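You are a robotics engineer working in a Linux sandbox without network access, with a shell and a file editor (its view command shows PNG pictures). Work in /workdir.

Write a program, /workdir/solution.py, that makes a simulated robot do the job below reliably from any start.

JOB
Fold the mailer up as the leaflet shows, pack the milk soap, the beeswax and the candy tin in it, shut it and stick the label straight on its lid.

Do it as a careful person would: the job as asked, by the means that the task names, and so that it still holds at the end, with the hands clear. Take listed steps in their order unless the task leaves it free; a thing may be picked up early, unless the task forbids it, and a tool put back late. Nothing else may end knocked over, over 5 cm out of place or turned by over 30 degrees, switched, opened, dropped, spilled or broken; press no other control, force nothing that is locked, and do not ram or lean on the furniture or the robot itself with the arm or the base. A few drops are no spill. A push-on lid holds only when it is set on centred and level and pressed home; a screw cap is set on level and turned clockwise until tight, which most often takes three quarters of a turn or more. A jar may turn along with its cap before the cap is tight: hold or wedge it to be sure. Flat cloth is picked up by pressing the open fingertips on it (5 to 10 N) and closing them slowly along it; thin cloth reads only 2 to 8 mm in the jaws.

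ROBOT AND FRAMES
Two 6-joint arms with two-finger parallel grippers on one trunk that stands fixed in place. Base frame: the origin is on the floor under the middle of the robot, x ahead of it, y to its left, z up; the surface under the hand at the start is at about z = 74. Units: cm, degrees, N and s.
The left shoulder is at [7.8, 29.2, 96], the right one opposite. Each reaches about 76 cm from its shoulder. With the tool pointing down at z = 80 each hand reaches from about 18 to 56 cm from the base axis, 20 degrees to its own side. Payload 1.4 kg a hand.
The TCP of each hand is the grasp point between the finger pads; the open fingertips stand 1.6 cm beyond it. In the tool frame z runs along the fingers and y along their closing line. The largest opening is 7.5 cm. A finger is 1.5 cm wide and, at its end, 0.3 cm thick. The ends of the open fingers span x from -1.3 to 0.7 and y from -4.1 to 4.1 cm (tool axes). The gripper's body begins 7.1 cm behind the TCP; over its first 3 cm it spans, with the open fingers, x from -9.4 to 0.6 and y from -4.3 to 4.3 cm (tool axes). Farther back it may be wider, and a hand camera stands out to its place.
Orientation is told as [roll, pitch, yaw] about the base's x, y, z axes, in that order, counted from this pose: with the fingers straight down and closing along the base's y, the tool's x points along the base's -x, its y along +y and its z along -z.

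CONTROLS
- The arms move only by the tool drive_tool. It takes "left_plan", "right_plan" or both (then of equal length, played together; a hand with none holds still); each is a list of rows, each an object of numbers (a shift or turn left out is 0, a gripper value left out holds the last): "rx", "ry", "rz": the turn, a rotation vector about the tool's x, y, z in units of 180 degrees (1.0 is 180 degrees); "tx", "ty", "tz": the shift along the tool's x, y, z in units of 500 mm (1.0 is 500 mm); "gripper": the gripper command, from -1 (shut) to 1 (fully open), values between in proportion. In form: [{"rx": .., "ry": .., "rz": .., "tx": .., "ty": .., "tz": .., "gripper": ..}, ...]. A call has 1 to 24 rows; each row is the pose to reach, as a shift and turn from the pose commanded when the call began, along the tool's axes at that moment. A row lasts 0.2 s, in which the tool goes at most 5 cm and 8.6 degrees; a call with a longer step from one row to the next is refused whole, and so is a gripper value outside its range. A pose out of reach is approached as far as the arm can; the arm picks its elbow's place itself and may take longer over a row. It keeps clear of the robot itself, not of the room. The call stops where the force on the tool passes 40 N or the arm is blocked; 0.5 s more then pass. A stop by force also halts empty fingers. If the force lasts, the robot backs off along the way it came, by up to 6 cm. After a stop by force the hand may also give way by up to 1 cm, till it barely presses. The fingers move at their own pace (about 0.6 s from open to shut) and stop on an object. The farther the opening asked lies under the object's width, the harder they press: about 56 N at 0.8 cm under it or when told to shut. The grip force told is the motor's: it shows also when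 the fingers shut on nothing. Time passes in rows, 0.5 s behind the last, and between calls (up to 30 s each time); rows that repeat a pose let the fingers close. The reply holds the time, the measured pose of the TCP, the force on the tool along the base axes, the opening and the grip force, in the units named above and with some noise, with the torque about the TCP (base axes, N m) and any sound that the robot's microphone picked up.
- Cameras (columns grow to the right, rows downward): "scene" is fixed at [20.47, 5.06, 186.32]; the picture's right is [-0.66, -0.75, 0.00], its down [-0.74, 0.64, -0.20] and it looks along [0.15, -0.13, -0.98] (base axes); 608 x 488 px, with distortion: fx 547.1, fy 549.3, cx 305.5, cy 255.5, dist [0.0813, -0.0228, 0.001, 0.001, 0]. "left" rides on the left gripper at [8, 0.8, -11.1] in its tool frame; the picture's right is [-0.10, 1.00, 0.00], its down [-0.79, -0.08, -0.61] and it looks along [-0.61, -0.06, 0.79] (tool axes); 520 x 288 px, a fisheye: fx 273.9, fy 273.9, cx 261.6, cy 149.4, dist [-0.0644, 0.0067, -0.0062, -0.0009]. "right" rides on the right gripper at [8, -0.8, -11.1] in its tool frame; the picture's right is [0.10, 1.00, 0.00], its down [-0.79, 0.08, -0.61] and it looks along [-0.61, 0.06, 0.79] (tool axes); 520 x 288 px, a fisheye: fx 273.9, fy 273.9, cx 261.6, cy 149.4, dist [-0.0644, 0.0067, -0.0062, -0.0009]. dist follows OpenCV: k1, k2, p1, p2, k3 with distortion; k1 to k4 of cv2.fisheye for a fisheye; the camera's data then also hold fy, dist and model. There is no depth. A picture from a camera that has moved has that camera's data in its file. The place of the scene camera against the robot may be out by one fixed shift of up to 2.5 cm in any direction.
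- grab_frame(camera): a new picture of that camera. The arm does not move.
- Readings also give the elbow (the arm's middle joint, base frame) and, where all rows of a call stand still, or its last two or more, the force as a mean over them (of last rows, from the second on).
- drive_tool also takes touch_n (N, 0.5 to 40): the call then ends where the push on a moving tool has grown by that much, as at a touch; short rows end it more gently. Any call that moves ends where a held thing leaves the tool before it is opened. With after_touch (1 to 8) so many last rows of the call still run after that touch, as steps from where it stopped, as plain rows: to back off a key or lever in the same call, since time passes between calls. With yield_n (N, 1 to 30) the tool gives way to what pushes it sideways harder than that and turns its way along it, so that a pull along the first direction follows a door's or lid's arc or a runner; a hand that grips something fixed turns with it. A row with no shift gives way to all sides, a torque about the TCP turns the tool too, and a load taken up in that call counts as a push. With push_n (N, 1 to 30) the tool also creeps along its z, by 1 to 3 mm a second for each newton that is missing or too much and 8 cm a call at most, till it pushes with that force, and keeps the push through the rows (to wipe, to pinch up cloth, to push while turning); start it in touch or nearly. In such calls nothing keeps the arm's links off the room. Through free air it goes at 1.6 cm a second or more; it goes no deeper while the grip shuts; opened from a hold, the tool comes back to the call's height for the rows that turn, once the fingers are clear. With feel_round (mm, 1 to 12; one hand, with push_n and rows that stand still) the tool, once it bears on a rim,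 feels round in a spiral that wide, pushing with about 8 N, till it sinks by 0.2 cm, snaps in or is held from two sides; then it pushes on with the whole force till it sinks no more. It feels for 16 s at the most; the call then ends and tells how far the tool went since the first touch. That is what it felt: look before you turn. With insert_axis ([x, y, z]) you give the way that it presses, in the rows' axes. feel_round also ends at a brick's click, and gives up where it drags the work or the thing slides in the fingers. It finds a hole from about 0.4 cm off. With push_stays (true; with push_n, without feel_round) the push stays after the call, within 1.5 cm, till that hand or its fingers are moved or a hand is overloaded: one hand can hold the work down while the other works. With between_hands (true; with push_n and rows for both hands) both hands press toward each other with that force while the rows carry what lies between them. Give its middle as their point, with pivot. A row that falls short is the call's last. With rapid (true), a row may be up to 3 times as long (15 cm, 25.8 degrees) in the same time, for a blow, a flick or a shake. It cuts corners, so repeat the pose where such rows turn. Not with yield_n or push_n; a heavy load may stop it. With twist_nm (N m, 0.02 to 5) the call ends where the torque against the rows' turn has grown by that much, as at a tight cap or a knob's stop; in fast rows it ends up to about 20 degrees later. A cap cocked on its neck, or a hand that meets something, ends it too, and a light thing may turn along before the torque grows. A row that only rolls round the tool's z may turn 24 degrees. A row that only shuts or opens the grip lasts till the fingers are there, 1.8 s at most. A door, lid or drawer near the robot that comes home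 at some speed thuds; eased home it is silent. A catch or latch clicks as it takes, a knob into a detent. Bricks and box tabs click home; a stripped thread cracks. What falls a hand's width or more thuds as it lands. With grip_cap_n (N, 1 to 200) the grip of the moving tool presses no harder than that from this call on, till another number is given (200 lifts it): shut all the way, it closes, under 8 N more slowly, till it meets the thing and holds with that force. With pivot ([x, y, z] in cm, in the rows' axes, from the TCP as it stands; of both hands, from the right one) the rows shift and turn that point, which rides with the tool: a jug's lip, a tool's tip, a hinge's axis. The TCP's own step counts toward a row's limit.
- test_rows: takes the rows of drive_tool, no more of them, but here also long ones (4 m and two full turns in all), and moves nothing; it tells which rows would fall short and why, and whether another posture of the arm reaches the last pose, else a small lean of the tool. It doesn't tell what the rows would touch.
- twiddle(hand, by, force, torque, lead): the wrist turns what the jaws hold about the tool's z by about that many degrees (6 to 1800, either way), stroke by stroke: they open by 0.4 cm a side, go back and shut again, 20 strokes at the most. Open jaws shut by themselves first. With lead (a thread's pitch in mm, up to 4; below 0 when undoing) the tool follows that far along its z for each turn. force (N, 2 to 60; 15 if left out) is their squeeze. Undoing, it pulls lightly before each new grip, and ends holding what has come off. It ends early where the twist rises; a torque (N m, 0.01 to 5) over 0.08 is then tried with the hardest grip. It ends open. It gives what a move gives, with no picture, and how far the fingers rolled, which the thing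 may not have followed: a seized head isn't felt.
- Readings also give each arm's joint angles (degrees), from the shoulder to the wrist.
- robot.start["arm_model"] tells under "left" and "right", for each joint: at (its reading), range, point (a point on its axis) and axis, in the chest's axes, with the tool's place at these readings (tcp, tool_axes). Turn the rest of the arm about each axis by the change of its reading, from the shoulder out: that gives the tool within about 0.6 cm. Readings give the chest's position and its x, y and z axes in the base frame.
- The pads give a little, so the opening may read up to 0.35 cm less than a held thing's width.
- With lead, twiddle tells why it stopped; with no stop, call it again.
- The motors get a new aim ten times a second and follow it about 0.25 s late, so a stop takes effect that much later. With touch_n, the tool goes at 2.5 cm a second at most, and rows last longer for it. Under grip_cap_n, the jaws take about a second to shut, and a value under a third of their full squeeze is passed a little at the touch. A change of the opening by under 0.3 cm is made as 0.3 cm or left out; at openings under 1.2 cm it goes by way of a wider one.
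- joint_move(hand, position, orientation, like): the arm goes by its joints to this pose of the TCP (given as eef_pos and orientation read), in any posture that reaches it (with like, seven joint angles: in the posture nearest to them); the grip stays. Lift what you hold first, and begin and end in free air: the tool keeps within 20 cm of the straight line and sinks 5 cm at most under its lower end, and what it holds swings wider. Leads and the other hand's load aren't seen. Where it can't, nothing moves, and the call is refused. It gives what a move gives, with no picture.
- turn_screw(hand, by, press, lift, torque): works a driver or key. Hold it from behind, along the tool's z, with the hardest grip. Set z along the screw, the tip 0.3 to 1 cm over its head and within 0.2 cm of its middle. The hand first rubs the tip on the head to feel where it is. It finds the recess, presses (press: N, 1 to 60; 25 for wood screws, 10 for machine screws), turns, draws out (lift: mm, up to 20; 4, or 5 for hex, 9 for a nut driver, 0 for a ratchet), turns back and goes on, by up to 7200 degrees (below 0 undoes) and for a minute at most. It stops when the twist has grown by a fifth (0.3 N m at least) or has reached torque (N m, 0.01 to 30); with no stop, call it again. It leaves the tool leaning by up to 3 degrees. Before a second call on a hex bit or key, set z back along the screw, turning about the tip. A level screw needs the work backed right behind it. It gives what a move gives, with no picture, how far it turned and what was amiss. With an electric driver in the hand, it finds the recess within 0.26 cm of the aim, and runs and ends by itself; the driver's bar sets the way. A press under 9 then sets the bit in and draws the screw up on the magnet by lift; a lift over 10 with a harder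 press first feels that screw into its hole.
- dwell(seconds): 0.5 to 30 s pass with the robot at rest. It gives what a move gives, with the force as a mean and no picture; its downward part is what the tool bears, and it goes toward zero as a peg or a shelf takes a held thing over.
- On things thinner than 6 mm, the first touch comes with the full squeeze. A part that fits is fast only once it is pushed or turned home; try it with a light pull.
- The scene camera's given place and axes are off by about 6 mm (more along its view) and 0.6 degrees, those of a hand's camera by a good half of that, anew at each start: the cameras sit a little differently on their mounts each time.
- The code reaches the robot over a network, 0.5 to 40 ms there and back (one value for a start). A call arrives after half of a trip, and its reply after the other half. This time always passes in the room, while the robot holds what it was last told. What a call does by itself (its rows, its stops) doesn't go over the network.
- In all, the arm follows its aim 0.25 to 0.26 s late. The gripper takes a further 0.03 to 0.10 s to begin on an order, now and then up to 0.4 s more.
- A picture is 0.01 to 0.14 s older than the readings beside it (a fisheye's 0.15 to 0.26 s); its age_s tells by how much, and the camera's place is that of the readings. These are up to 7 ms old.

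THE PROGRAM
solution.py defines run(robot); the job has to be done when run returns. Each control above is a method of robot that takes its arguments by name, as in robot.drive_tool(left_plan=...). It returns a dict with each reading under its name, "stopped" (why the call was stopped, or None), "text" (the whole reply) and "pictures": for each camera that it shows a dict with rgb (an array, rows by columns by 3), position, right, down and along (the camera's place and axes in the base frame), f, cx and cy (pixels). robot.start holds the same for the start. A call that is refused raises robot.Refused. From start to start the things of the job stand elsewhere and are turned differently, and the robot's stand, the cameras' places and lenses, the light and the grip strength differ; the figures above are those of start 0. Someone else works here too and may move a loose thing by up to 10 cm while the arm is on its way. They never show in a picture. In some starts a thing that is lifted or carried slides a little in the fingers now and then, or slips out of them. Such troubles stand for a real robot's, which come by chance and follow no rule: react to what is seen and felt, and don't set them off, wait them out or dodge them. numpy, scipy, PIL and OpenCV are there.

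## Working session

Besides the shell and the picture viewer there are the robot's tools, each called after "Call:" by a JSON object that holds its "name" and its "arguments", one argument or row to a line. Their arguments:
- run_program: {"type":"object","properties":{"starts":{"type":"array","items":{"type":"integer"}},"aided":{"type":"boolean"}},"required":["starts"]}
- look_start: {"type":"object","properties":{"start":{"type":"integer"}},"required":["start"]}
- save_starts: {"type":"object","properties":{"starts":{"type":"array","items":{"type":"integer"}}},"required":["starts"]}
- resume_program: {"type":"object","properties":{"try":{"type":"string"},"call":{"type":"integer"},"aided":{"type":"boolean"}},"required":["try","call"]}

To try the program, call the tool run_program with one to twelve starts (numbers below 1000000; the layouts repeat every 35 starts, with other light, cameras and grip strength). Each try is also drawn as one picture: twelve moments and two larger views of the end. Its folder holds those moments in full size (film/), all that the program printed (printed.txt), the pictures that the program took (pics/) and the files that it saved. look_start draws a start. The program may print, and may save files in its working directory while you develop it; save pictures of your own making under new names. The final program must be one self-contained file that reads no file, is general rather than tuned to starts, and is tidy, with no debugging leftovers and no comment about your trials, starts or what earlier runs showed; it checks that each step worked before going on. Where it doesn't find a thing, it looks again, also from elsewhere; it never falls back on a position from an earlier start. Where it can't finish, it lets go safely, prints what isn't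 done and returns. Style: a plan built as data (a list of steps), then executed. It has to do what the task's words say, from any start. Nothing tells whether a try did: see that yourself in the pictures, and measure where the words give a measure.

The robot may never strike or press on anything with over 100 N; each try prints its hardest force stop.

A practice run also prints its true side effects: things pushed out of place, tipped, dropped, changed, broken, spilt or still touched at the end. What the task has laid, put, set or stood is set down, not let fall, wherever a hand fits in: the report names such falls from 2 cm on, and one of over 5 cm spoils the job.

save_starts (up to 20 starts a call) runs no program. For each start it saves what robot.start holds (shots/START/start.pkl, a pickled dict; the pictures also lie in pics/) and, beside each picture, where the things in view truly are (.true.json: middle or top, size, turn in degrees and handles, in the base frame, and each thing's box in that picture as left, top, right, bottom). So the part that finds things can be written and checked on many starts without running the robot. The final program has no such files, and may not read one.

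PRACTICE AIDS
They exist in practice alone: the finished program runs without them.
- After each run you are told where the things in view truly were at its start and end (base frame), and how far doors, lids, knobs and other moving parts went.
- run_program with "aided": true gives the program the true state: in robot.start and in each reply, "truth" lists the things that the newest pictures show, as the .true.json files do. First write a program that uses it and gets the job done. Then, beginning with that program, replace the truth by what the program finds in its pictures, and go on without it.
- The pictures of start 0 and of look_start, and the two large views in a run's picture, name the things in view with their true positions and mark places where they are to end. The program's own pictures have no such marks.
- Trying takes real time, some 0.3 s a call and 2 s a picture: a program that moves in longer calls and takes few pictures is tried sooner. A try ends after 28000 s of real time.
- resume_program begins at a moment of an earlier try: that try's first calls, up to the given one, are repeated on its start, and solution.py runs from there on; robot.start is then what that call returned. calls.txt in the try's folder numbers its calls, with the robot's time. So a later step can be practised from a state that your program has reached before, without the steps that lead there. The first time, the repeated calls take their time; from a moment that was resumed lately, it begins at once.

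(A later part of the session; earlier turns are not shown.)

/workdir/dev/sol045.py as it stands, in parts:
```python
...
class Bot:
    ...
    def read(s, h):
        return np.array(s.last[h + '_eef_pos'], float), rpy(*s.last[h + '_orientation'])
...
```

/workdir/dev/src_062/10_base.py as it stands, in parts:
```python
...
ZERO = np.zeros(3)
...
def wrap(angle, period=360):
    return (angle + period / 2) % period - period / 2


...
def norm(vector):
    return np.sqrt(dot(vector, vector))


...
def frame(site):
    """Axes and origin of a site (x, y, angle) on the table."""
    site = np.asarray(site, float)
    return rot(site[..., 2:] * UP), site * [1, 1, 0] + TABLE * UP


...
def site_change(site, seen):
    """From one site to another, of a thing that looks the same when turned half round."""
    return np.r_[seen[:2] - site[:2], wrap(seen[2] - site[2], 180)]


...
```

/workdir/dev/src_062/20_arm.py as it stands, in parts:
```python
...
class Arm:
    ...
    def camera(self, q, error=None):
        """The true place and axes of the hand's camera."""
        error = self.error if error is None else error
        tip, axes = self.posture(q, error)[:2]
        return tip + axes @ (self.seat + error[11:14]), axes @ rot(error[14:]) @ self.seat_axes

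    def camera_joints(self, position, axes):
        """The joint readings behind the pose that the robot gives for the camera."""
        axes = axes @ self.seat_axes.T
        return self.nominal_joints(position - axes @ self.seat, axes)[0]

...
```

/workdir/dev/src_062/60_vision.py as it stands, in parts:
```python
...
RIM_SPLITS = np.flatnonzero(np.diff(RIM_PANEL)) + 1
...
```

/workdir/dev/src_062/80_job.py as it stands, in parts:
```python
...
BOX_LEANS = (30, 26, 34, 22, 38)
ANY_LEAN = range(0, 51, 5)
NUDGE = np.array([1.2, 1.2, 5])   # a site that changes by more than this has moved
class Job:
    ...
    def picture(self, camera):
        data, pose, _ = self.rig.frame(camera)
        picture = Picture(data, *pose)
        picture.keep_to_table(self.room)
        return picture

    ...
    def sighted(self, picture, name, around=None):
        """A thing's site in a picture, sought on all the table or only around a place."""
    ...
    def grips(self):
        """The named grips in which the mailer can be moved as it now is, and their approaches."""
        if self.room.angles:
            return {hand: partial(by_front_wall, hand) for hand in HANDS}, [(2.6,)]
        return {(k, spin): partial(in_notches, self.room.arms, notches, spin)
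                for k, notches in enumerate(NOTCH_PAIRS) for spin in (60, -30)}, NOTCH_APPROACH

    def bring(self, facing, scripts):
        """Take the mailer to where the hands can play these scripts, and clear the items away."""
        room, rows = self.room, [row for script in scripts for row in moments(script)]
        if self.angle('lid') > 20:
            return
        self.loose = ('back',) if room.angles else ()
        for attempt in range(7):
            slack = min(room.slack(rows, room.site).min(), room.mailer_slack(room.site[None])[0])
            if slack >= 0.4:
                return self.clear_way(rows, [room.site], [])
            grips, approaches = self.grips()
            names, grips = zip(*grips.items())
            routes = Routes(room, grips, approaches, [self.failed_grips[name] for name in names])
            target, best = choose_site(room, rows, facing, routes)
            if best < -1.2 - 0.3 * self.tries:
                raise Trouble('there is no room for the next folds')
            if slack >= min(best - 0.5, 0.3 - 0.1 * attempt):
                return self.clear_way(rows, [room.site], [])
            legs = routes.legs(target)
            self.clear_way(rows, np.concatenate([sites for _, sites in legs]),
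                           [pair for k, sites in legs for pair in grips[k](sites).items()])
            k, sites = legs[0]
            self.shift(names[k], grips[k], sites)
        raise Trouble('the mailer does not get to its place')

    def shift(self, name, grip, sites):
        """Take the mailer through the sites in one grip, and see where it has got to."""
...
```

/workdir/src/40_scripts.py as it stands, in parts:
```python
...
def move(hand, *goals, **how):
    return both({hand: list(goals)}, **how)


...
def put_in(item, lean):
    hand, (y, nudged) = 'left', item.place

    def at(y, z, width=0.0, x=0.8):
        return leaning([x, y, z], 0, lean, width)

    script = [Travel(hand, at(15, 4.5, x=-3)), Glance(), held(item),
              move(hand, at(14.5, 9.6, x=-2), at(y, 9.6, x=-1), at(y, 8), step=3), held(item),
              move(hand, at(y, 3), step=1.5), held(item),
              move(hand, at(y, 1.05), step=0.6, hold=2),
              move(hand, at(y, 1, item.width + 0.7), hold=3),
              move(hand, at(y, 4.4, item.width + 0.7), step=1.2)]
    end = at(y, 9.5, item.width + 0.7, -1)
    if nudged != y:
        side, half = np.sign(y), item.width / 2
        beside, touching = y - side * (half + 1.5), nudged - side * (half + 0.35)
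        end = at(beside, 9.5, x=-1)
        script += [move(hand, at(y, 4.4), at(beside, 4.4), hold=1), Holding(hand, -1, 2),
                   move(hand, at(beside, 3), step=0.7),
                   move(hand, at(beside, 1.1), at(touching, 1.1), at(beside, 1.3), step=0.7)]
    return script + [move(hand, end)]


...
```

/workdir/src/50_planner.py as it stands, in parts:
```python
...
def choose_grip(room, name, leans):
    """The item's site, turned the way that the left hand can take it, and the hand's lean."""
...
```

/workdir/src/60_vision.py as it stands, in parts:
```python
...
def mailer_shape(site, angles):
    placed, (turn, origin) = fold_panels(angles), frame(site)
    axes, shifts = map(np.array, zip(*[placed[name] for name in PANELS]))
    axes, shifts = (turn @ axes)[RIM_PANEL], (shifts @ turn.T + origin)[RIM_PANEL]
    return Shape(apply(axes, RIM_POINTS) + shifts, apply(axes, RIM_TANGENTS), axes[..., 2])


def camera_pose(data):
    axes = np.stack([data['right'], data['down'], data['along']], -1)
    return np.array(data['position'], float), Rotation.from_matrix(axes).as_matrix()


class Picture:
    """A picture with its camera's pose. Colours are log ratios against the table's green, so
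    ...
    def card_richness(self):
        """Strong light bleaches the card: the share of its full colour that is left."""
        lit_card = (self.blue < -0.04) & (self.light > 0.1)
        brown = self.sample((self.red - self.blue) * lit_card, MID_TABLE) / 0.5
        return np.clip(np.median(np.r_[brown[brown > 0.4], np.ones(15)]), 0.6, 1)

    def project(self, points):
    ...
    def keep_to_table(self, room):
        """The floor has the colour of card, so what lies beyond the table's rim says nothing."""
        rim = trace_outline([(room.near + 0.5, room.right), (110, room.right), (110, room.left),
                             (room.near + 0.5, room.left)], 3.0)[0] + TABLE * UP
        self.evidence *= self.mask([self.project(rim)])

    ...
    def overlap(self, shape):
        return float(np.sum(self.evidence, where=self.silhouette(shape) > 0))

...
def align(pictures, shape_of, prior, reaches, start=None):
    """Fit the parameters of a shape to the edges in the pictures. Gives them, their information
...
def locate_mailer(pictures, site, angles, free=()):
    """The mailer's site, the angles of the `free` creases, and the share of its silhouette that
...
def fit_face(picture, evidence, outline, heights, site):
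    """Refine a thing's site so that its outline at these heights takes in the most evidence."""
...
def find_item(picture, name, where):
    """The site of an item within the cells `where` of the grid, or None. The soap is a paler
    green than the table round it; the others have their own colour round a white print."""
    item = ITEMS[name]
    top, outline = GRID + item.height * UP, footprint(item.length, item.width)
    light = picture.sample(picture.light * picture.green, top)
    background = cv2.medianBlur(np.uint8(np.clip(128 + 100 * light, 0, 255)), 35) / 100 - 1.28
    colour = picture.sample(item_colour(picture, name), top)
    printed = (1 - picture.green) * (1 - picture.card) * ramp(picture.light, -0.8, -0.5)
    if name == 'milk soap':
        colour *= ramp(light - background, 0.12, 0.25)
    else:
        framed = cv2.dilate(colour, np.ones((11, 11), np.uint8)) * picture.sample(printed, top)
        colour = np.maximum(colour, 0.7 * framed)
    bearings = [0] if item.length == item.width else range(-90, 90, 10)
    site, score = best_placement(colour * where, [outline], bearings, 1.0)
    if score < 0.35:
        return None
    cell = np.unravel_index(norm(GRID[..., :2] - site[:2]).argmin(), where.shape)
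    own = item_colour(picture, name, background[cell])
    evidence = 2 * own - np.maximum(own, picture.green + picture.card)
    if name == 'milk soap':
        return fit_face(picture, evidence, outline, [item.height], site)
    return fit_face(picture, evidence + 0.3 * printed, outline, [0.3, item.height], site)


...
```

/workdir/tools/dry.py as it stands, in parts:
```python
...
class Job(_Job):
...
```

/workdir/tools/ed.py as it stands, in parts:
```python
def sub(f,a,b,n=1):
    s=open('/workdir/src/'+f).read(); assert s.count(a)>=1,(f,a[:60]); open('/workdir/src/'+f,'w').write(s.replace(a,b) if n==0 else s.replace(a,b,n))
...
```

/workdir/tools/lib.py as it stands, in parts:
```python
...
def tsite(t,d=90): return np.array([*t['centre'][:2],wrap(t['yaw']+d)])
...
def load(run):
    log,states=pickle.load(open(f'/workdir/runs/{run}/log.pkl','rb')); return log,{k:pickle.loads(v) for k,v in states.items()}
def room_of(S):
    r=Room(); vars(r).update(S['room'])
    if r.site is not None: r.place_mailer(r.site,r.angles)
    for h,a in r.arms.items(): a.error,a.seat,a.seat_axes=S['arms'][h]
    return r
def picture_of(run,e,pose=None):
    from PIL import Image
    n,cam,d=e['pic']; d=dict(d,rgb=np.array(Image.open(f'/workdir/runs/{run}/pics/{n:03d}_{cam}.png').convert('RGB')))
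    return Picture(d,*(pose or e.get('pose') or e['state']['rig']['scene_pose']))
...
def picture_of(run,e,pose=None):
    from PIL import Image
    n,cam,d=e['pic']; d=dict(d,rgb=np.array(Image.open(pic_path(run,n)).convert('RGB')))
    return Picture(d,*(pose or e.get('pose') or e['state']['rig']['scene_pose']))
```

```bash
cd /workdir && grep -n "def site_change" -A5 src/*.py; cat > /tmp/f.py <<'E'
exec(open('/workdir/tools/ed.py').read())
sub(S,"""                   move(hand, at(beside, 3), step=0.7),
""","")
sub(V,"""    return fit_face(picture, evidence + 0.3 * printed, outline, [0.3, item.height], site)""",
"""    coloured_from = 1.2 if name == 'candy tin' else 0.5
    return fit_face(picture, evidence + 0.3 * printed, outline, [coloured_from, item.height], site)""")
sub(J,"""        self.loose = ('back',) if room.angles else ()
        for attempt in range(7):
""","""        self.loose, lead = ('back',) if room.angles else (), ZERO
        for attempt in range(9):
""")
sub(J,"min(best - 0.5, 0.3 - 0.1 * attempt)","min(best - 0.4, 0.3) - 0.1 * attempt")
sub(J,"""            self.shift(names[k], grips[k], sites)
""","""            self.shift(names[k], grips[k], np.r_[sites[:-1], sites[-1:] + lead])
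            lead = np.clip(lead + site_change(room.site, target), -NUDGE, NUDGE) * (len(legs) == 1)
""")
sub(J,'''        """Take the mailer to where the hands can play these scripts, and clear the items away."""''',
'''        """Take the mailer to where the hands can play these scripts, and clear the items away.
        Where it has stopped short of its target, the next shift leads it on by as much."""''')
E
python3 /tmp/f.py; grep -n "def bring" -A30 src/80_job.py; grep -n "def slide_blank" -A22 src/40_scripts.py;  grep -n "def carry" -A14 src/40_scripts.py; cat tools/dry.py
```

```text
src/10_base.py:96:def site_change(site, seen):
src/10_base.py-97-    """From one site to another, of a thing that looks the same when turned half round."""
src/10_base.py-98-    return np.r_[seen[:2] - site[:2], wrap(seen[2] - site[2], 180)]
src/10_base.py-99-
src/10_base.py-100-
src/10_base.py-101-def segment_distance(a, b):
238:    def bring(self, facing, scripts):
239-        """Take the mailer to where the hands can play these scripts, and clear the items away.
240-        Where it has stopped short of its target, the next shift leads it on by as much."""
241-        room, rows = self.room, [row for script in scripts for row in moments(script)]
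242-        if self.angle('lid') > 20:
243-            return
244-        self.loose, lead = ('back',) if room.angles else (), ZERO
245-        for attempt in range(9):
246-            slack = min(room.slack(rows, room.site).min(), room.mailer_slack(room.site[None])[0])
247-            if slack >= 0.4:
248-                return self.clear_way(rows, [room.site], [])
249-            grips, approaches = self.grips()
250-            names, grips = zip(*grips.items())
251-            routes = Routes(room, grips, approaches, [self.failed_grips[name] for name in names])
252-            target, best = choose_site(room, rows, facing, routes)
253-            if best < -1.2 - 0.3 * self.tries:
254-                raise Trouble('there is no room for the next folds')
255-            if slack >= min(best - 0.4, 0.3) - 0.1 * attempt:
256-                return self.clear_way(rows, [room.site], [])
257-            legs = routes.legs(target)
258-            self.clear_way(rows, np.concatenate([sites for _, sites in legs]),
259-                           [pair for k, sites in legs for pair in grips[k](sites).items()])
260-            k, sites = legs[0]
261-            self.shift(names[k], grips[k], np.r_[sites[:-1], sites[-1:] + lead])
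262-            lead = np.clip(lead + site_change(room.site, target), -NUDGE, NUDGE) * (len(legs) == 1)
263-        raise Trouble('the mailer does not get to its place')
264-
265-    def shift(self, name, grip, sites):
266-        """Take the mailer through the sites in one grip, and see where it has got to."""
267-        room = self.room
268-        self.failed_grips[name] += 1
158:def slide_blank(grip, sites):
159-    """Take the flat blank through the sites between two fingertips that slide on the table."""
160-    def through(*poses, **how):
161-        goals = [grip(*pose) for pose in poses]
162-        return both({hand: [goal[hand] for goal in goals] for hand in HANDS}, **how)
163-
164-    first, last = sites[0], sites[-1]
165-    sliding = through(*[(site,) for site in sites[1:]], step=1.5, hold=1)
166-    for hand, goals in sliding.goals.items():
167-        ways = unit(np.diff([goal.point for goal in [grip(first)[hand], *goals]], axis=0))
168-        goals[:] = [pushing(goal, goal.force + 2.3 * way) for goal, way in zip(goals, ways)]
169-    above, down = NOTCH_APPROACH
170-    return [*[Travel(*pair) for pair in grip(first, *above).items()], Glance(),
171-            through((first, 2, 1.2, 0, 0)),
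172-            through((first, 2, 0, 0, 0), (first, *down), (first, 0, 0, 4, 3), step=0.5), sliding,
173-            through((last, 0, 0, 0, 3), (last, 0.6, 0, 0, 0), (last, 1.1, 2, 0, 0), step=1),
174-            through((last, 1.1, 6, 0, 0))]
175-
176-
177-# For the front and back walls the mailer lies across the robot, its lid to the left.
178-AT_FRONT, AT_BACK = stance((-WALL_X, 0), X, Y), stance((WALL_X, 0), -X, Y)
179-FROM_FRONT, FROM_BACK = stance((0, 0), X, Y), stance((0, 0), -X, Y)
180-
256:def carry(hand, sites):
257-    """In the room's frame: lift the front wall a little and take the mailer through the sites."""
258-    first, last = (placed_goal(site, wall_grip(hand)) for site in (sites[0], sites[-1]))
259-    lifted = [placed_goal(site, wall_grip(hand, 4.6)) for site in sites]
260-    return [move(hand, first, *lifted, last, step=1.5, turn=5), on_card(hand)]
261-
262-
263-def fold_ears(hand):
264-    """The back ear is pushed low and near its crease, because its wall gives way; for the front
265-    ear the hand leans away from the lid's wing."""
266-    at, script = side_stance(hand, EAR_Y), []
267-    ears = ((-1, 'back', 3.4, 2.5, ([56, 55, 45], [12, 30, 40], [0, -15, -22])),
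268-            (1, 'front', 4.1, 3.0, ([50, 55, 54], [0, 17, 10], [0, -12, -5])))
269-    for k, name, near, z, poses in ears:
270-        def behind(angle, push=0.0, radius=None):
# offline run on a fake robot with painted pictures:  dry.py STARTS [-v]
exec(open('/workdir/tools/lib.py').read())
V='-v' in sys.argv
class Fake:
    class Refused(Exception): pass
    def __init__(s,n):
        s.start=start(n); s.L=dict(s.start); s.T=truth(n); s.room=randerr(troom(n),n); s.n=n; s.t=0; s.calls=s.pics=0; s.job=None
        s.items={k:tsite(s.T[k],0) for k in ITEMS}; s.label=tsite(s.T['label']); s.site=tsite(s.T['mailer']); s.w={h:7.5 for h in HANDS}; s.worst={}
        for h in HANDS: seat(s.room.arms[h],h,n)
        s.P={h:(np.array(s.start[h+'_eef_pos']),reading(s.start,h)[1]) for h in HANDS}
    def q(s,h): p,R=s.P[h]; return s.room.arms[h].nominal_joints(p+1.6*R[:,2],R)
    def reply(s,**k):
        for h,(p,R) in s.P.items():
            s.L[h+'_eef_pos']=list(p); s.L[h+'_orientation']=list(Rotation.from_matrix(R@LEVEL).as_euler('xyz',degrees=True)); c=s.job.carried
            s.L[h+'_grip_width']=max(s.w[h],ITEMS[c].width if c in ITEMS and h=='left' else .22)
        return dict(s.L,text='',stopped=None,time=s.t,heard='click',**k)
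    def note(s,k,v):
        if v<0:
            f=sys._getframe(); o=[]
            while f:
                if f.f_code.co_filename.endswith('80_job.py'): o.append(f.f_code.co_name)
                f=f.f_back
            k=(k,'T' if 'travel' in o else 'M'); s.worst[k]=min(s.worst.get(k,0),round(float(v),1))
    def drive_tool(s,**a):
        P0=dict(s.P); n=max(len(a.get(h+'_plan',[])) for h in HANDS); s.calls+=1; s.t+=n*.2+.5; assert 0<n<=24
        for i in range(n):
            H={}
            for h in HANDS:
                if h+'_plan' in a:
                    r=a[h+'_plan'][i]; p0,R0=P0[h]; p=p0+R0@[r['tx'],r['ty'],r['tz']]*50; R=R0@rot(np.array([r['rx'],r['ry'],r['rz']])*180)
                    assert norm(p-s.P[h][0])<5 and norm(turn_between(R,s.P[h][1]))<8.6,'long row'
                    s.P[h]=p,R; s.w[h]=3.75*(r['gripper']+1)
                q,re=s.q(h); A=s.room.arms[h]; H[h]=A.hull(A.nominal(q),s.w[h])
                if h+'_plan' in a:
                    s.note(h[0]+'joint',joint_slack(q)-.01); s.note(h[0]+'reach',re-.01); s.note('trunk',s.room.trunk_clearance(H[h]))
                    if s.job.room.site is not None and sys._getframe(3).f_code.co_name=='travel':
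                        hh=A.hull(A.posture(q),s.w[h]); s.note(h[0]+'loose',s.job.room.loose_clearance(hh)); s.note(h[0]+'room',s.job.room.clearance(hh)+.5)
            s.note('gap',hull_gap(H['left'],H['right'])+.3)
        return s.reply()
    def joint_move(s,hand,position,orientation,like):
        s.P[hand]=np.array(position),Rotation.from_euler('xyz',orientation,degrees=True).as_matrix()@LEVEL; s.t+=1; return s.reply()
    def dwell(s,seconds): s.t+=seconds; return s.reply()
    def grab_frame(s,camera):
        d=dict(s.start['pictures'][camera]); s.pics+=1; j=s.job; r=s.room; P=Picture.__new__(Picture); P.lens=d
        if camera=='scene': P.position,P.axes=camera_pose(d)
        else:
            A=r.arms[camera]; q=s.q(camera)[0]; P.position,P.axes=A.camera(q); p,R=A.camera(q,np.zeros(17)); d.update(position=p,right=R[:,0],down=R[:,1],along=R[:,2])
        im=np.zeros_like(d['rgb']); im[:]=(170,130,90)
        def paint(pts,c):
            pts=np.concatenate([np.linspace(a,b,12) for a,b in zip(pts,np.roll(pts,-1,0))]); cv2.fillPoly(im,[np.round(P.project(pts)*16).astype(np.int32)],c,cv2.LINE_AA,4)
        def box(site,L,W,z): return at_site(site,np.c_[footprint(L,W),np.full(len(footprint(L,W)),z)])
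        for x in np.arange(0,70,10):
            for y in np.arange(0,130,10):
                b=box([r.near+x+5,RIGHT[s.n]+y+5,0],10.3,10.4,0)
                if (((b-P.position)@P.axes)[:,2]>-2).all(): paint(b,(105,138,120))
        l=r.leaflet; paint(np.array([[l[0]+l[2]*y+z*.58,l[1]+y,74+z] for y,z in ((-21,0),(21,0),(21,26),(-21,26))]),(240,240,235))
        for z in np.arange(0,7.6,1.5): paint(box(s.label+np.r_[heading(s.label[2])[:2]*3.8,0],12,12.01,z),(50,52,60))
        if not s.peeled: paint(box(s.label,9,6,7.5),(240,240,245))
        site,ang=(s.site,{}) if j.room.site is None else (s.site,s.ang)
        for pts in np.split(mailer_shape(site,ang).points+UP*.1,RIM_SPLITS): cv2.fillPoly(im,[np.round(P.project(pts)*16).astype(np.int32)],(215,165,105),cv2.LINE_AA,4)
        for k,t in s.items.items():
            if ang.get('lid',0)>30: break
            for z in (0,1,ITEMS[k].height): paint(box(t,*ITEMS[k][:2],z),{'m':(165,215,185),'b':(235,200,60),'c':(215,70,60)}[k[0]])
        if s.peeled=='hand':
            _,ax,mid=label_over_lid(choose_laying(j.room,j.label_hold)[0],3); paint(at_site(site,np.c_[footprint(9,6),np.zeros(4)]@ax.T+mid),(240,240,245))
        if s.peeled=='lid': paint(box(site,9,6,6.6),(240,240,245))
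        d['rgb']=im; return s.reply(pictures={camera:d})
    peeled=False; ang={}
_Job=Job
class Job(_Job):
    def __init__(s,robot):
        super().__init__(robot); robot.job=s; s.F=robot; pm=s.room.place_mailer
        def hook(site,angles):
            fn=sys._getframe(1).f_code.co_name
            if fn=='shift': robot.site=site; V and print('    at',site)
            if fn=='play': robot.ang={**robot.ang,**{k:v for k,v in angles.items() if s.room.angles.get(k)!=v}}
            pm(site,angles)
        s.room.place_mailer=hook
    def take(s,name,site,lean): super().take(name,site,lean); del s.F.items[name]; V and print('    take',name,site,lean)
    def play(s,script,site):
        super().play(script,site)
        if sys._getframe(1).f_code.co_name=='relocate':
            name=sys._getframe(1).f_locals['name']; s.F.items[name]=site if s.carried else site-np.r_[10*heading(site[2])[:2],0]; V and print('    moved' if s.carried else '    raked',name,s.F.items[name]); s.F.moved+=name[0] if s.carried else name[0].upper()
        if sys._getframe(1).f_code.co_name=='fetch_label' and len(script)>1: s.F.peeled='hand'; print('   peel',[sys._getframe(1).f_locals[k] for k in ('hold','pitch','pull')])
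        if sys._getframe(1).f_code.co_name=='lay_label' and len(script)>1: s.F.peeled='lid'
        if sys._getframe(1).f_code.co_name=='pack':
            name=sys._getframe(1).f_locals['name']; s.F.items[name]=np.r_[at_site(site,np.array([[.35,ITEMS[name].place[1],0]]))[0,:2],site[2]]
def wrapstep(st):
    def act(job,*a):
        F=job.F; t,c=F.t,time.process_time(); F.worst={}
        try: st.action(job,*a)
        finally:
            if V or any(v<-.5 for v in F.worst.values()): print(' %-42s %4.0fs cpu %4.1f'%(st.name,F.t-t,time.process_time()-c),' '.join('%s/%s %.1f'%(*k,v) for k,v in F.worst.items()))
        if st.action is _Job.bring: F.sites.append(str(F.site.round().astype(int)))
    return st._replace(action=act)
PLAN=[wrapstep(p) for p in PLAN]
for n in eval(sys.argv[1]):
    F=Fake(n); F.sites=[]; F.moved=''; c=time.process_time(); run(F); print('== %d sim %.0fs cpu %.0fs calls %d pics %d'%(n,F.t,time.process_time()-c,F.calls,F.pics),*F.sites,F.moved,flush=True)
```

```bash
cd /workdir && ls runs | sed 's/.*start//' | sort -n | uniq | tr '\n' ' '; (timeout 500 python3 tools/dry.py "[5,16]" > /tmp/dry.txt 2>&1 &); cat > /tmp/h.py <<'E'
exec(open('/workdir/tools/lib.py').read())
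from PIL import Image
log,st=load('062_start48'); S=st[max(st)]; r=room_of(S); j=Job.__new__(Job); j.room=r
for f in ('467','480','450'):
    f=f'/workdir/runs/062_start48/pics/{f}_left.png'; d=json.load(open(f[:-3]+'json')); d['rgb']=np.array(Image.open(f).convert('RGB')); a=r.arms['left']
    P=Picture(d,*a.camera(a.camera_joints(*camera_pose(d)))); P.keep_to_table(r); print(j.sighted(P,'candy tin',r.items['candy tin']))
print(choose_grip(r,'candy tin',BOX_LEANS),choose_grip(r,'candy tin',ANY_LEAN))
for run in ['062_start55','059_start33','062_start49']:
    log,st=load(run); E=[]; A=[]
    for e in log:
        if e['kind']=='look' and e['pic'][1]=='scene' and 'lid' not in e['state']['job']['loose']:
            P=picture_of(run,e); r=room_of(e['state']); P.keep_to_table(r); loose=e['state']['job']['loose']
            s,a,dbt=locate_mailer([P],*e['before'],loose); T=tsite(e['things']['mailer'])
            E.append([*(s-T),*(r.site-T),dbt]); A+=[(abs(a[k]-e['ang'].get(k,0)),abs(r.angles[k]-e['ang'].get(k,0))) for k in loose]
    E=np.array(E); print(run,len(E),'std new',E[:,:3].std(0),'old',E[:,3:6].std(0),'doubt',E[:,6].max().round(3),'angles new/old mean',np.mean(A,0),'max',np.max(A,0),flush=True)
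E
python3 /tmp/h.py; sleep 45; cat /tmp/dry.txt
```

```text
0 1 2 3 4 5 6 7 8 9 10 11 12 13 14 15 16 17 18 19 20 21 22 23 24 25 26 27 28 29 30 31 32 33 34 40 45 46 47 48 49 50 51 52 54 55 58 [44.8 65.2 23.5]
[44.9 65.3 10.5]
[44.5 59.  17. ]
None (array([44.7, 64.5, 84.5]), 50)
062_start55 32 std new [0.06 0.24 0.54] old [0.06 0.17 0.31] doubt 0.129 angles new/old mean [1.92 1.59] max [9.9 9.9]
059_start33 34 std new [0.05 0.16 0.31] old [0.05 0.15 0.31] doubt 0.095 angles new/old mean [1.35 1.29] max [8.22 8.22]
062_start49 32 std new [0.05 0.14 0.33] old [0.05 0.14 0.33] doubt 0.091 angles new/old mean [1.69 1.67] max [6.2 6.2]
```

```bash
cd /workdir && cat > /tmp/h.py <<'E'
exec(open('/workdir/tools/lib.py').read())
run='062_start55'; log,st=load(run)
_cr=Picture.card_richness
for e in log:
    if e['kind']=='look' and e['pic'][1]=='scene' and 'lid' not in e['state']['job']['loose']:
        o=''; T=tsite(e['things']['mailer']); loose=e['state']['job']['loose']
        for f in (_cr,lambda s:1):
            Picture.card_richness=f
            P=picture_of(run,e); r=room_of(e['state']); P.keep_to_table(r)
            s,a,dbt=locate_mailer([P],*e['before'],loose); o+=' | %.2f %s %.3f %s'%(P.card_richness(),(s-T).round(1),dbt,[round(a[k]-e['ang'].get(k,0)) for k in loose])
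        print(e['pic'][0],o)
E
python3 /tmp/h.py; cat /tmp/dry.txt
```

```text
31  | 0.73 [-1.4 -0.1 -0.4] 0.002 [] | 1.00 [-1.4 -0.1 -0.3] 0.002 []
47  | 0.75 [-1.4 -0.1 -0.4] 0.002 [] | 1.00 [-1.4 -0.1 -0.3] 0.002 []
60  | 0.72 [-1.4 -0.1 -0.4] 0.002 [] | 1.00 [-1.4 -0.1 -0.2] 0.002 []
73  | 0.72 [-1.4 -0.1 -0.4] 0.002 [] | 1.00 [-1.4 -0.1 -0.3] 0.002 []
88  | 0.75 [-1.4 -0.  -0.3] 0.002 [] | 1.00 [-1.4 -0.  -0.3] 0.002 []
101  | 0.76 [-1.3 -0.2  0.1] 0.002 [] | 1.00 [-1.3 -0.2  0.2] 0.002 []
119  | 0.76 [-1.3 -0.2  0.1] 0.002 [] | 1.00 [-1.3 -0.2  0.2] 0.002 []
136  | 0.76 [-1.3 -0.2  0.2] 0.002 [] | 1.00 [-1.3 -0.2  0.2] 0.002 []
156  | 0.78 [-1.4 -0.2  0.2] 0.002 [0, -1] | 1.00 [-1.4 -0.2  0.2] 0.002 [0, 0]
170  | 0.82 [-1.4 -0.2  0.6] 0.006 [0] | 1.00 [-1.4 -0.2  0.7] 0.008 [-1]
180  | 0.97 [-1.4 -0.3  0.7] 0.004 [-1] | 1.00 [-1.5 -0.3  0.7] 0.004 [-1]
199  | 0.86 [-1.3  0.9 -2.5] 0.015 [2, -10] | 1.00 [-1.4 -0.  -0.3] 0.006 [0, -1]
206  | 0.86 [-1.3 -0.2  0.5] 0.005 [0] | 1.00 [-1.3 -0.2  0.6] 0.005 [0]
219  | 0.97 [-1.3 -0.1 -0.2] 0.004 [0, -7, -1] | 1.00 [-1.3 -0.1 -0.1] 0.004 [0, -7, -1]
225  | 0.82 [-1.3 -0.2 -0.2] 0.004 [1] | 1.00 [-1.3 -0.2 -0.2] 0.004 [1]
235  | 1.00 [-1.3 -0.2 -0.1] 0.005 [1, 2] | 1.00 [-1.3 -0.2 -0.1] 0.005 [1, 2]
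254  | 1.00 [-1.3 -0.3 -0.1] 0.006 [1, 1] | 1.00 [-1.3 -0.3 -0.1] 0.006 [1, 1]
259  | 1.00 [-1.3 -0.6 -0.1] 0.005 [1, 3] | 1.00 [-1.3 -0.6 -0.1] 0.005 [1, 3]
269  | 1.00 [-1.3 -0.6 -0.2] 0.005 [1, 4] | 1.00 [-1.3 -0.6 -0.2] 0.005 [1, 4]
276  | 0.97 [-1.4 -0.1  0.2] 0.006 [0] | 1.00 [-1.4 -0.1  0.2] 0.006 [0]
298  | 1.00 [-1.4  0.   0.5] 0.004 [1, -6, -10] | 1.00 [-1.4  0.   0.5] 0.004 [1, -6, -10]
308  | 1.00 [-1.4 -0.   0.5] 0.005 [1, 1] | 1.00 [-1.4 -0.   0.5] 0.005 [1, 1]
327  | 1.00 [-1.4  0.   0.4] 0.007 [0, -3] | 1.00 [-1.4  0.   0.4] 0.007 [0, -3]
333  | 1.00 [-1.4 -0.1 -0.3] 0.005 [0, -4] | 1.00 [-1.4 -0.1 -0.3] 0.005 [0, -4]
341  | 1.00 [-1.4 -0.  -0.3] 0.005 [0, -4] | 1.00 [-1.4 -0.  -0.3] 0.005 [0, -4]
347  | 1.00 [-1.4 -0.  -0. ] 0.010 [0] | 1.00 [-1.4 -0.  -0. ] 0.010 [0]
370  | 1.00 [-1.4  0.  -0.1] 0.114 [0] | 1.00 [-1.4  0.  -0.1] 0.114 [0]
390  | 1.00 [-1.4  0.1 -0.1] 0.123 [0] | 1.00 [-1.4  0.1 -0.1] 0.123 [0]
408  | 1.00 [-1.4  0.  -0.1] 0.129 [0] | 1.00 [-1.4  0.  -0.1] 0.129 [0]
458  | 0.94 [-1.3  0.2  0.1] 0.008 [] | 1.00 [-1.3  0.2  0.1] 0.008 []
483  | 0.92 [-1.6  0.1 -0.2] 0.010 [] | 1.00 [-1.6  0.1 -0.2] 0.010 []
494  | 0.92 [-1.5  0.1 -0.3] 0.010 [] | 1.00 [-1.5  0.1 -0.3] 0.010 []
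```

```bash
cd /workdir && grep -n "def climb" -A22 src/10_base.py; cat > /tmp/h.py <<'E'
exec(open('/workdir/tools/lib.py').read())
run='062_start55'; log,st=load(run)
e=[e for e in log if e['kind']=='look' and e['pic'][0]==199][0]; loose=e['state']['job']['loose']
P=picture_of(run,e); r=room_of(e['state']); P.keep_to_table(r); print(e['before'],loose,{k:round(v) for k,v in e['ang'].items() if abs(v)>2})
_c=climb
def climb(*a):
    o=_c(*a); print('climb',o); return o
s,a,dbt=locate_mailer([P],*e['before'],loose)
print(s,a,P.overlap(mailer_shape(s,a)),r.site,r.angles,P.overlap(mailer_shape(r.site,r.angles)))
c=P.project(frame(s)[1]).astype(int); K=3; R=110; out=[]
M=np.array([[K,0,K*(R-c[0])],[0,K,K*(R-c[1])]],float)
for im in (P.lens['rgb'],np.uint8(np.clip(P.evidence[...,None]*127+128,0,255)*np.ones(3))):
    im=cv2.warpAffine(im,M,(2*K*R,2*K*R),flags=cv2.INTER_CUBIC)
    for (ss,aa),col in (((s,a),(255,0,0)),((r.site,r.angles),(0,0,255))):
        if len(out):
            for pts in np.split(P.project(mailer_shape(ss,aa).points),RIM_SPLITS): cv2.polylines(im,[np.round(pts*K+M[:,2]).astype(np.int32)],True,col,1)
    out.append(im)
cv2.imwrite('/workdir/dev/v.jpg',np.concatenate(out,1)[...,::-1],[1,85])
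E
python3 /tmp/h.py; cat /tmp/dry.txt
```

```text
124:def climb(score, x, steps, levels=4):
125-    """Pattern search for a maximum, halving the steps at each level."""
126-    x, steps = np.array(x, float), np.diag(np.array(steps, float))
127-    best = score(x)
128-    for _ in range(levels):
129-        improved = True
130-        while improved:
131-            improved = False
132-            for step in np.r_[steps, -steps]:
133-                value = score(x + step)
134-                if value > best:
135-                    x, best, improved = x + step, value, True
136-        steps /= 2
137-    return x, best
138-
139-
(array([39.15, 13.12, 86.74]), {'front': 85, 'back': np.float64(85.14438377266788)}) ('back', 'front') {'right front ear': -12, 'front': 86, 'left front ear': -12, 'right back ear': -13, 'back': 81, 'left back ear': -13}
climb (array([-0.5,  0.5, -2. ,  0. ,  0. ]), np.float64(15341.88004304073))
climb (array([  0. ,   1.5,  -2.5,   0. , -14. ]), np.float64(15989.292051315568))
[39.18 14.26 83.46] {'front': np.float64(76.2089906772338), 'back': np.float64(83.57510656279076)} 16125.438723480313 [39.15 13.39 85.69] {'front': np.float64(85.4609243892571), 'back': np.float64(81.5804631383966)} 16411.38248739048
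```

View /workdir/dev/v.jpg

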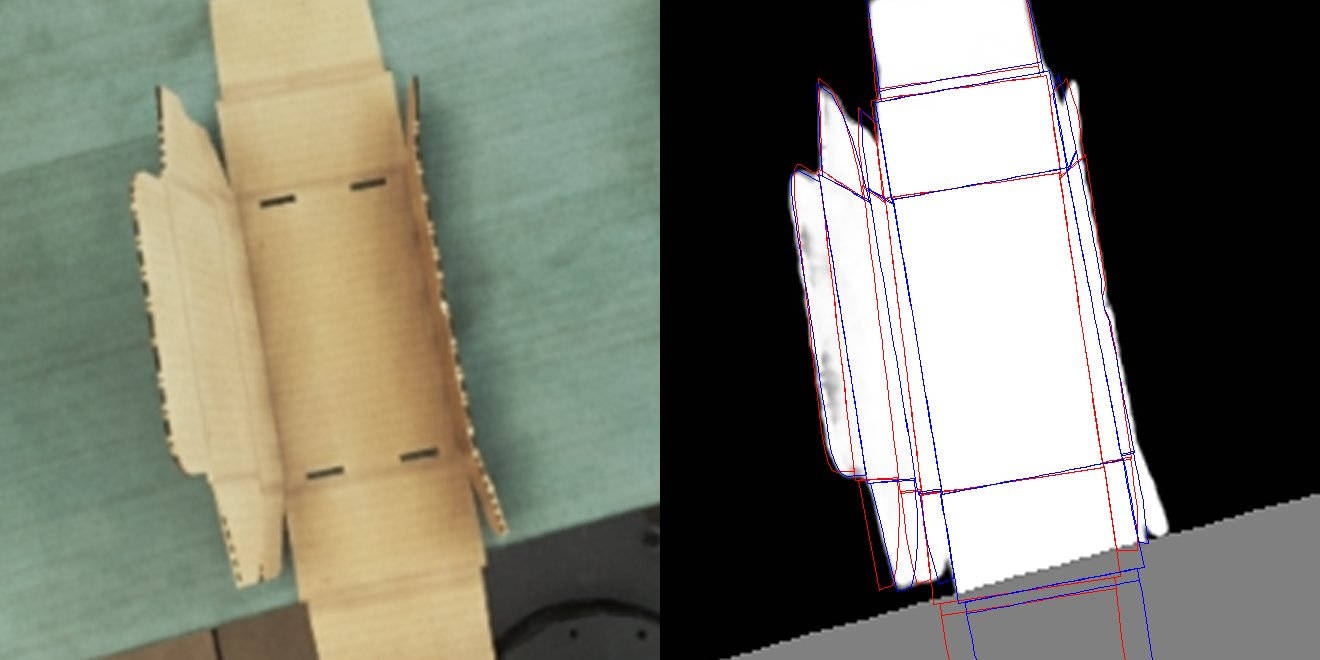

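```bash
cd /workdir && cat /tmp/dry.txt; cat > tools/looks.py <<'E'
# regression of locate_mailer variants on logged looks: looks.py GLOB...
exec(open('/workdir/tools/lib.py').read())
from multiprocessing import Pool
def variants(pictures, site, angles, free):
    def state(x): return site + x[:3], {**angles, **{name: angles.get(name, 0) + change for name, change in zip(free, x[3:])}}
    def score(x):
        shape = mailer_shape(*state(x)); return sum(picture.overlap(shape) for picture in pictures) - abs(x[3:]).sum()
    def al(x): return x + align(pictures, lambda change: mailer_shape(*state(x + change)), [0.5, 0.5, 1.5] + len(free) * [2.0], (4, 3, 2))[0]
    def sweeps(x):
        for names in 2 * [('lid', name) if name == 'tuck' else (name,) for name in free]:
            sweep = list(product(*[np.arange(0, 121, 15) - angles.get(name, 0) for name in names]))
            trials = np.tile(x, (len(sweep) + 1, 1)); trials[1:, [3 + free.index(name) for name in names]] = sweep; x = max(trials, key=score)
        return x
    z=np.zeros(3+len(free)); n=len(free)
    a=al(climb(score, sweeps(climb(score, z, [2, 2, 4] + n * [0], 3)[0]), [1, 1, 2] + n * [8], 3)[0])
    b=al(climb(score, climb(score, sweeps(z), [0,0,0] + n * [8], 3)[0], [0.5, 0.5, 1] + n * [4], 2)[0])
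    c=max(a,b,key=score)
    return [state(x) for x in (a,al(a),c,al(c))]
def one(run):
    log,st=load(run); E=[]; A=[]; C=[]
    for e in log:
        if e['kind']=='look' and e['pic'][1]=='scene' and 'lid' not in e['state']['job']['loose'] and 'mailer' in e['things']:
            P=picture_of(run,e); r=room_of(e['state']); P.keep_to_table(r); loose=e['state']['job']['loose']; T=tsite(e['things']['mailer'])
            V=variants([P],*e['before'],loose); E.append([np.r_[(s-T)[:2],wrap(s[2]-T[2])] for s,a in V]); A.append([max([abs(a[k]-e['ang'].get(k,0)) for k in loose if 'ear' not in k]+[0]) for s,a in V]); C.append((run,e['pic'][0],loose))
    E=np.array(E); E-=np.median(E,0); return norm(E[...,:2]),abs(E[...,2]),np.array(A),C
runs=sorted(os.path.basename(r) for g in sys.argv[1:] for r in glob.glob('/workdir/runs/'+g))
with Pool(2) as p: out=p.map(one,runs)
D,T,A=(np.concatenate([o[k] for o in out]) for k in range(3)); C=sum((o[3] for o in out),[])
for n,v in (('pos',D),('turn',T),('angle',A)): print(n,len(v),'rms',np.sqrt((v**2).mean(0)).round(3),'p99',np.percentile(v,99,0),'max',v.max(0))
for k in np.flatnonzero((D.max(1)>.65)|(T.max(1)>1.7)|(A.max(1)>9)): print(C[k],D[k],T[k],A[k].round())
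E
timeout 570 python3 tools/looks.py "062_*" "059_*"
```

```text
pos 833 rms [0.13 0.14 0.12 0.14] p99 [0.46 0.52 0.39 0.49] max [0.94 0.85 0.61 0.85]
turn 833 rms [0.33 0.32 0.31 0.31] p99 [0.85 0.84 0.84 0.82] max [2.44 1.73 1.37 1.39]
angle 833 rms [2.5  2.51 2.46 2.48] p99 [14.03 13.77 14.03 13.75] max [14.27 14.09 14.27 14.09]
('059_start25', 194, ('back', 'front')) [0.04 0.04 0.05 0.04] [0.37 0.39 0.38 0.37] [ 5.  5. 10. 10.]
('059_start26', 382, ('back', 'left outer')) [0.07 0.06 0.07 0.06] [0.01 0.   0.01 0.  ] [14. 14. 14. 14.]
('059_start26', 390, ('back', 'left outer')) [0.08 0.07 0.08 0.07] [0.15 0.16 0.15 0.16] [14. 14. 14. 14.]
('059_start26', 419, ('back', 'left outer')) [0.02 0.03 0.02 0.03] [0.28 0.27 0.28 0.27] [14. 14. 14. 14.]
('059_start26', 429, ('back', 'left outer')) [0.02 0.02 0.02 0.02] [0.29 0.28 0.29 0.28] [14. 14. 14. 14.]
('059_start26', 434, ('back', 'left outer')) [0.02 0.02 0.02 0.02] [0.29 0.27 0.29 0.27] [14. 14. 14. 14.]
('059_start26', 473, ('back', 'left outer')) [0.05 0.05 0.05 0.05] [0.48 0.5  0.48 0.5 ] [14. 14. 14. 14.]
('059_start26', 481, ('back', 'left outer')) [0.07 0.06 0.07 0.06] [0.58 0.6  0.58 0.6 ] [14. 14. 14. 14.]
('059_start26', 525, ('back', 'left outer')) [0.02 0.04 0.02 0.04] [0.31 0.32 0.31 0.32] [14. 14. 14. 14.]
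('059_start26', 553, ('back', 'left outer')) [0.02 0.02 0.02 0.02] [0.21 0.19 0.21 0.19] [14. 14. 14. 14.]
('059_start26', 558, ('back', 'left outer')) [0.02 0.02 0.02 0.02] [0.18 0.16 0.18 0.16] [14. 14. 14. 14.]
('059_start26', 602, ('back', 'left outer')) [0.06 0.06 0.06 0.06] [0.28 0.27 0.28 0.27] [14. 14. 14. 14.]
('059_start26', 630, ('back', 'left outer')) [0.04 0.03 0.04 0.03] [0.1  0.11 0.13 0.13] [14. 14.  3.  2.]
('059_start26', 635, ('back', 'left outer')) [0.05 0.04 0.05 0.04] [0.14 0.13 0.14 0.13] [14. 14. 14. 14.]
('059_start26', 679, ('back', 'left outer')) [0.02 0.03 0.02 0.03] [0.48 0.5  0.48 0.5 ] [14. 14. 14. 14.]
('059_start29', 199, ('back', 'front')) [0.61 0.85 0.61 0.85] [0.54 0.05 0.54 0.05] [5. 8. 5. 8.]
('059_start32', 253, ('back', 'right outer')) [0.13 0.14 0.13 0.14] [0.33 0.34 0.3  0.34] [11. 10. 11. 10.]
('059_start7', 180, ('back',)) [0.14 0.13 0.14 0.13] [0.3  0.3  0.29 0.3 ] [9. 9. 9. 9.]
('062_start47', 168, ('back', 'front')) [0.94 0.68 0.08 0.08] [2.05 1.48 0.15 0.17] [9. 6. 0. 0.]
('062_start55', 199, ('back', 'front')) [0.92 0.6  0.04 0.06] [2.44 1.73 0.13 0.04] [10.  6.  0.  1.]
```

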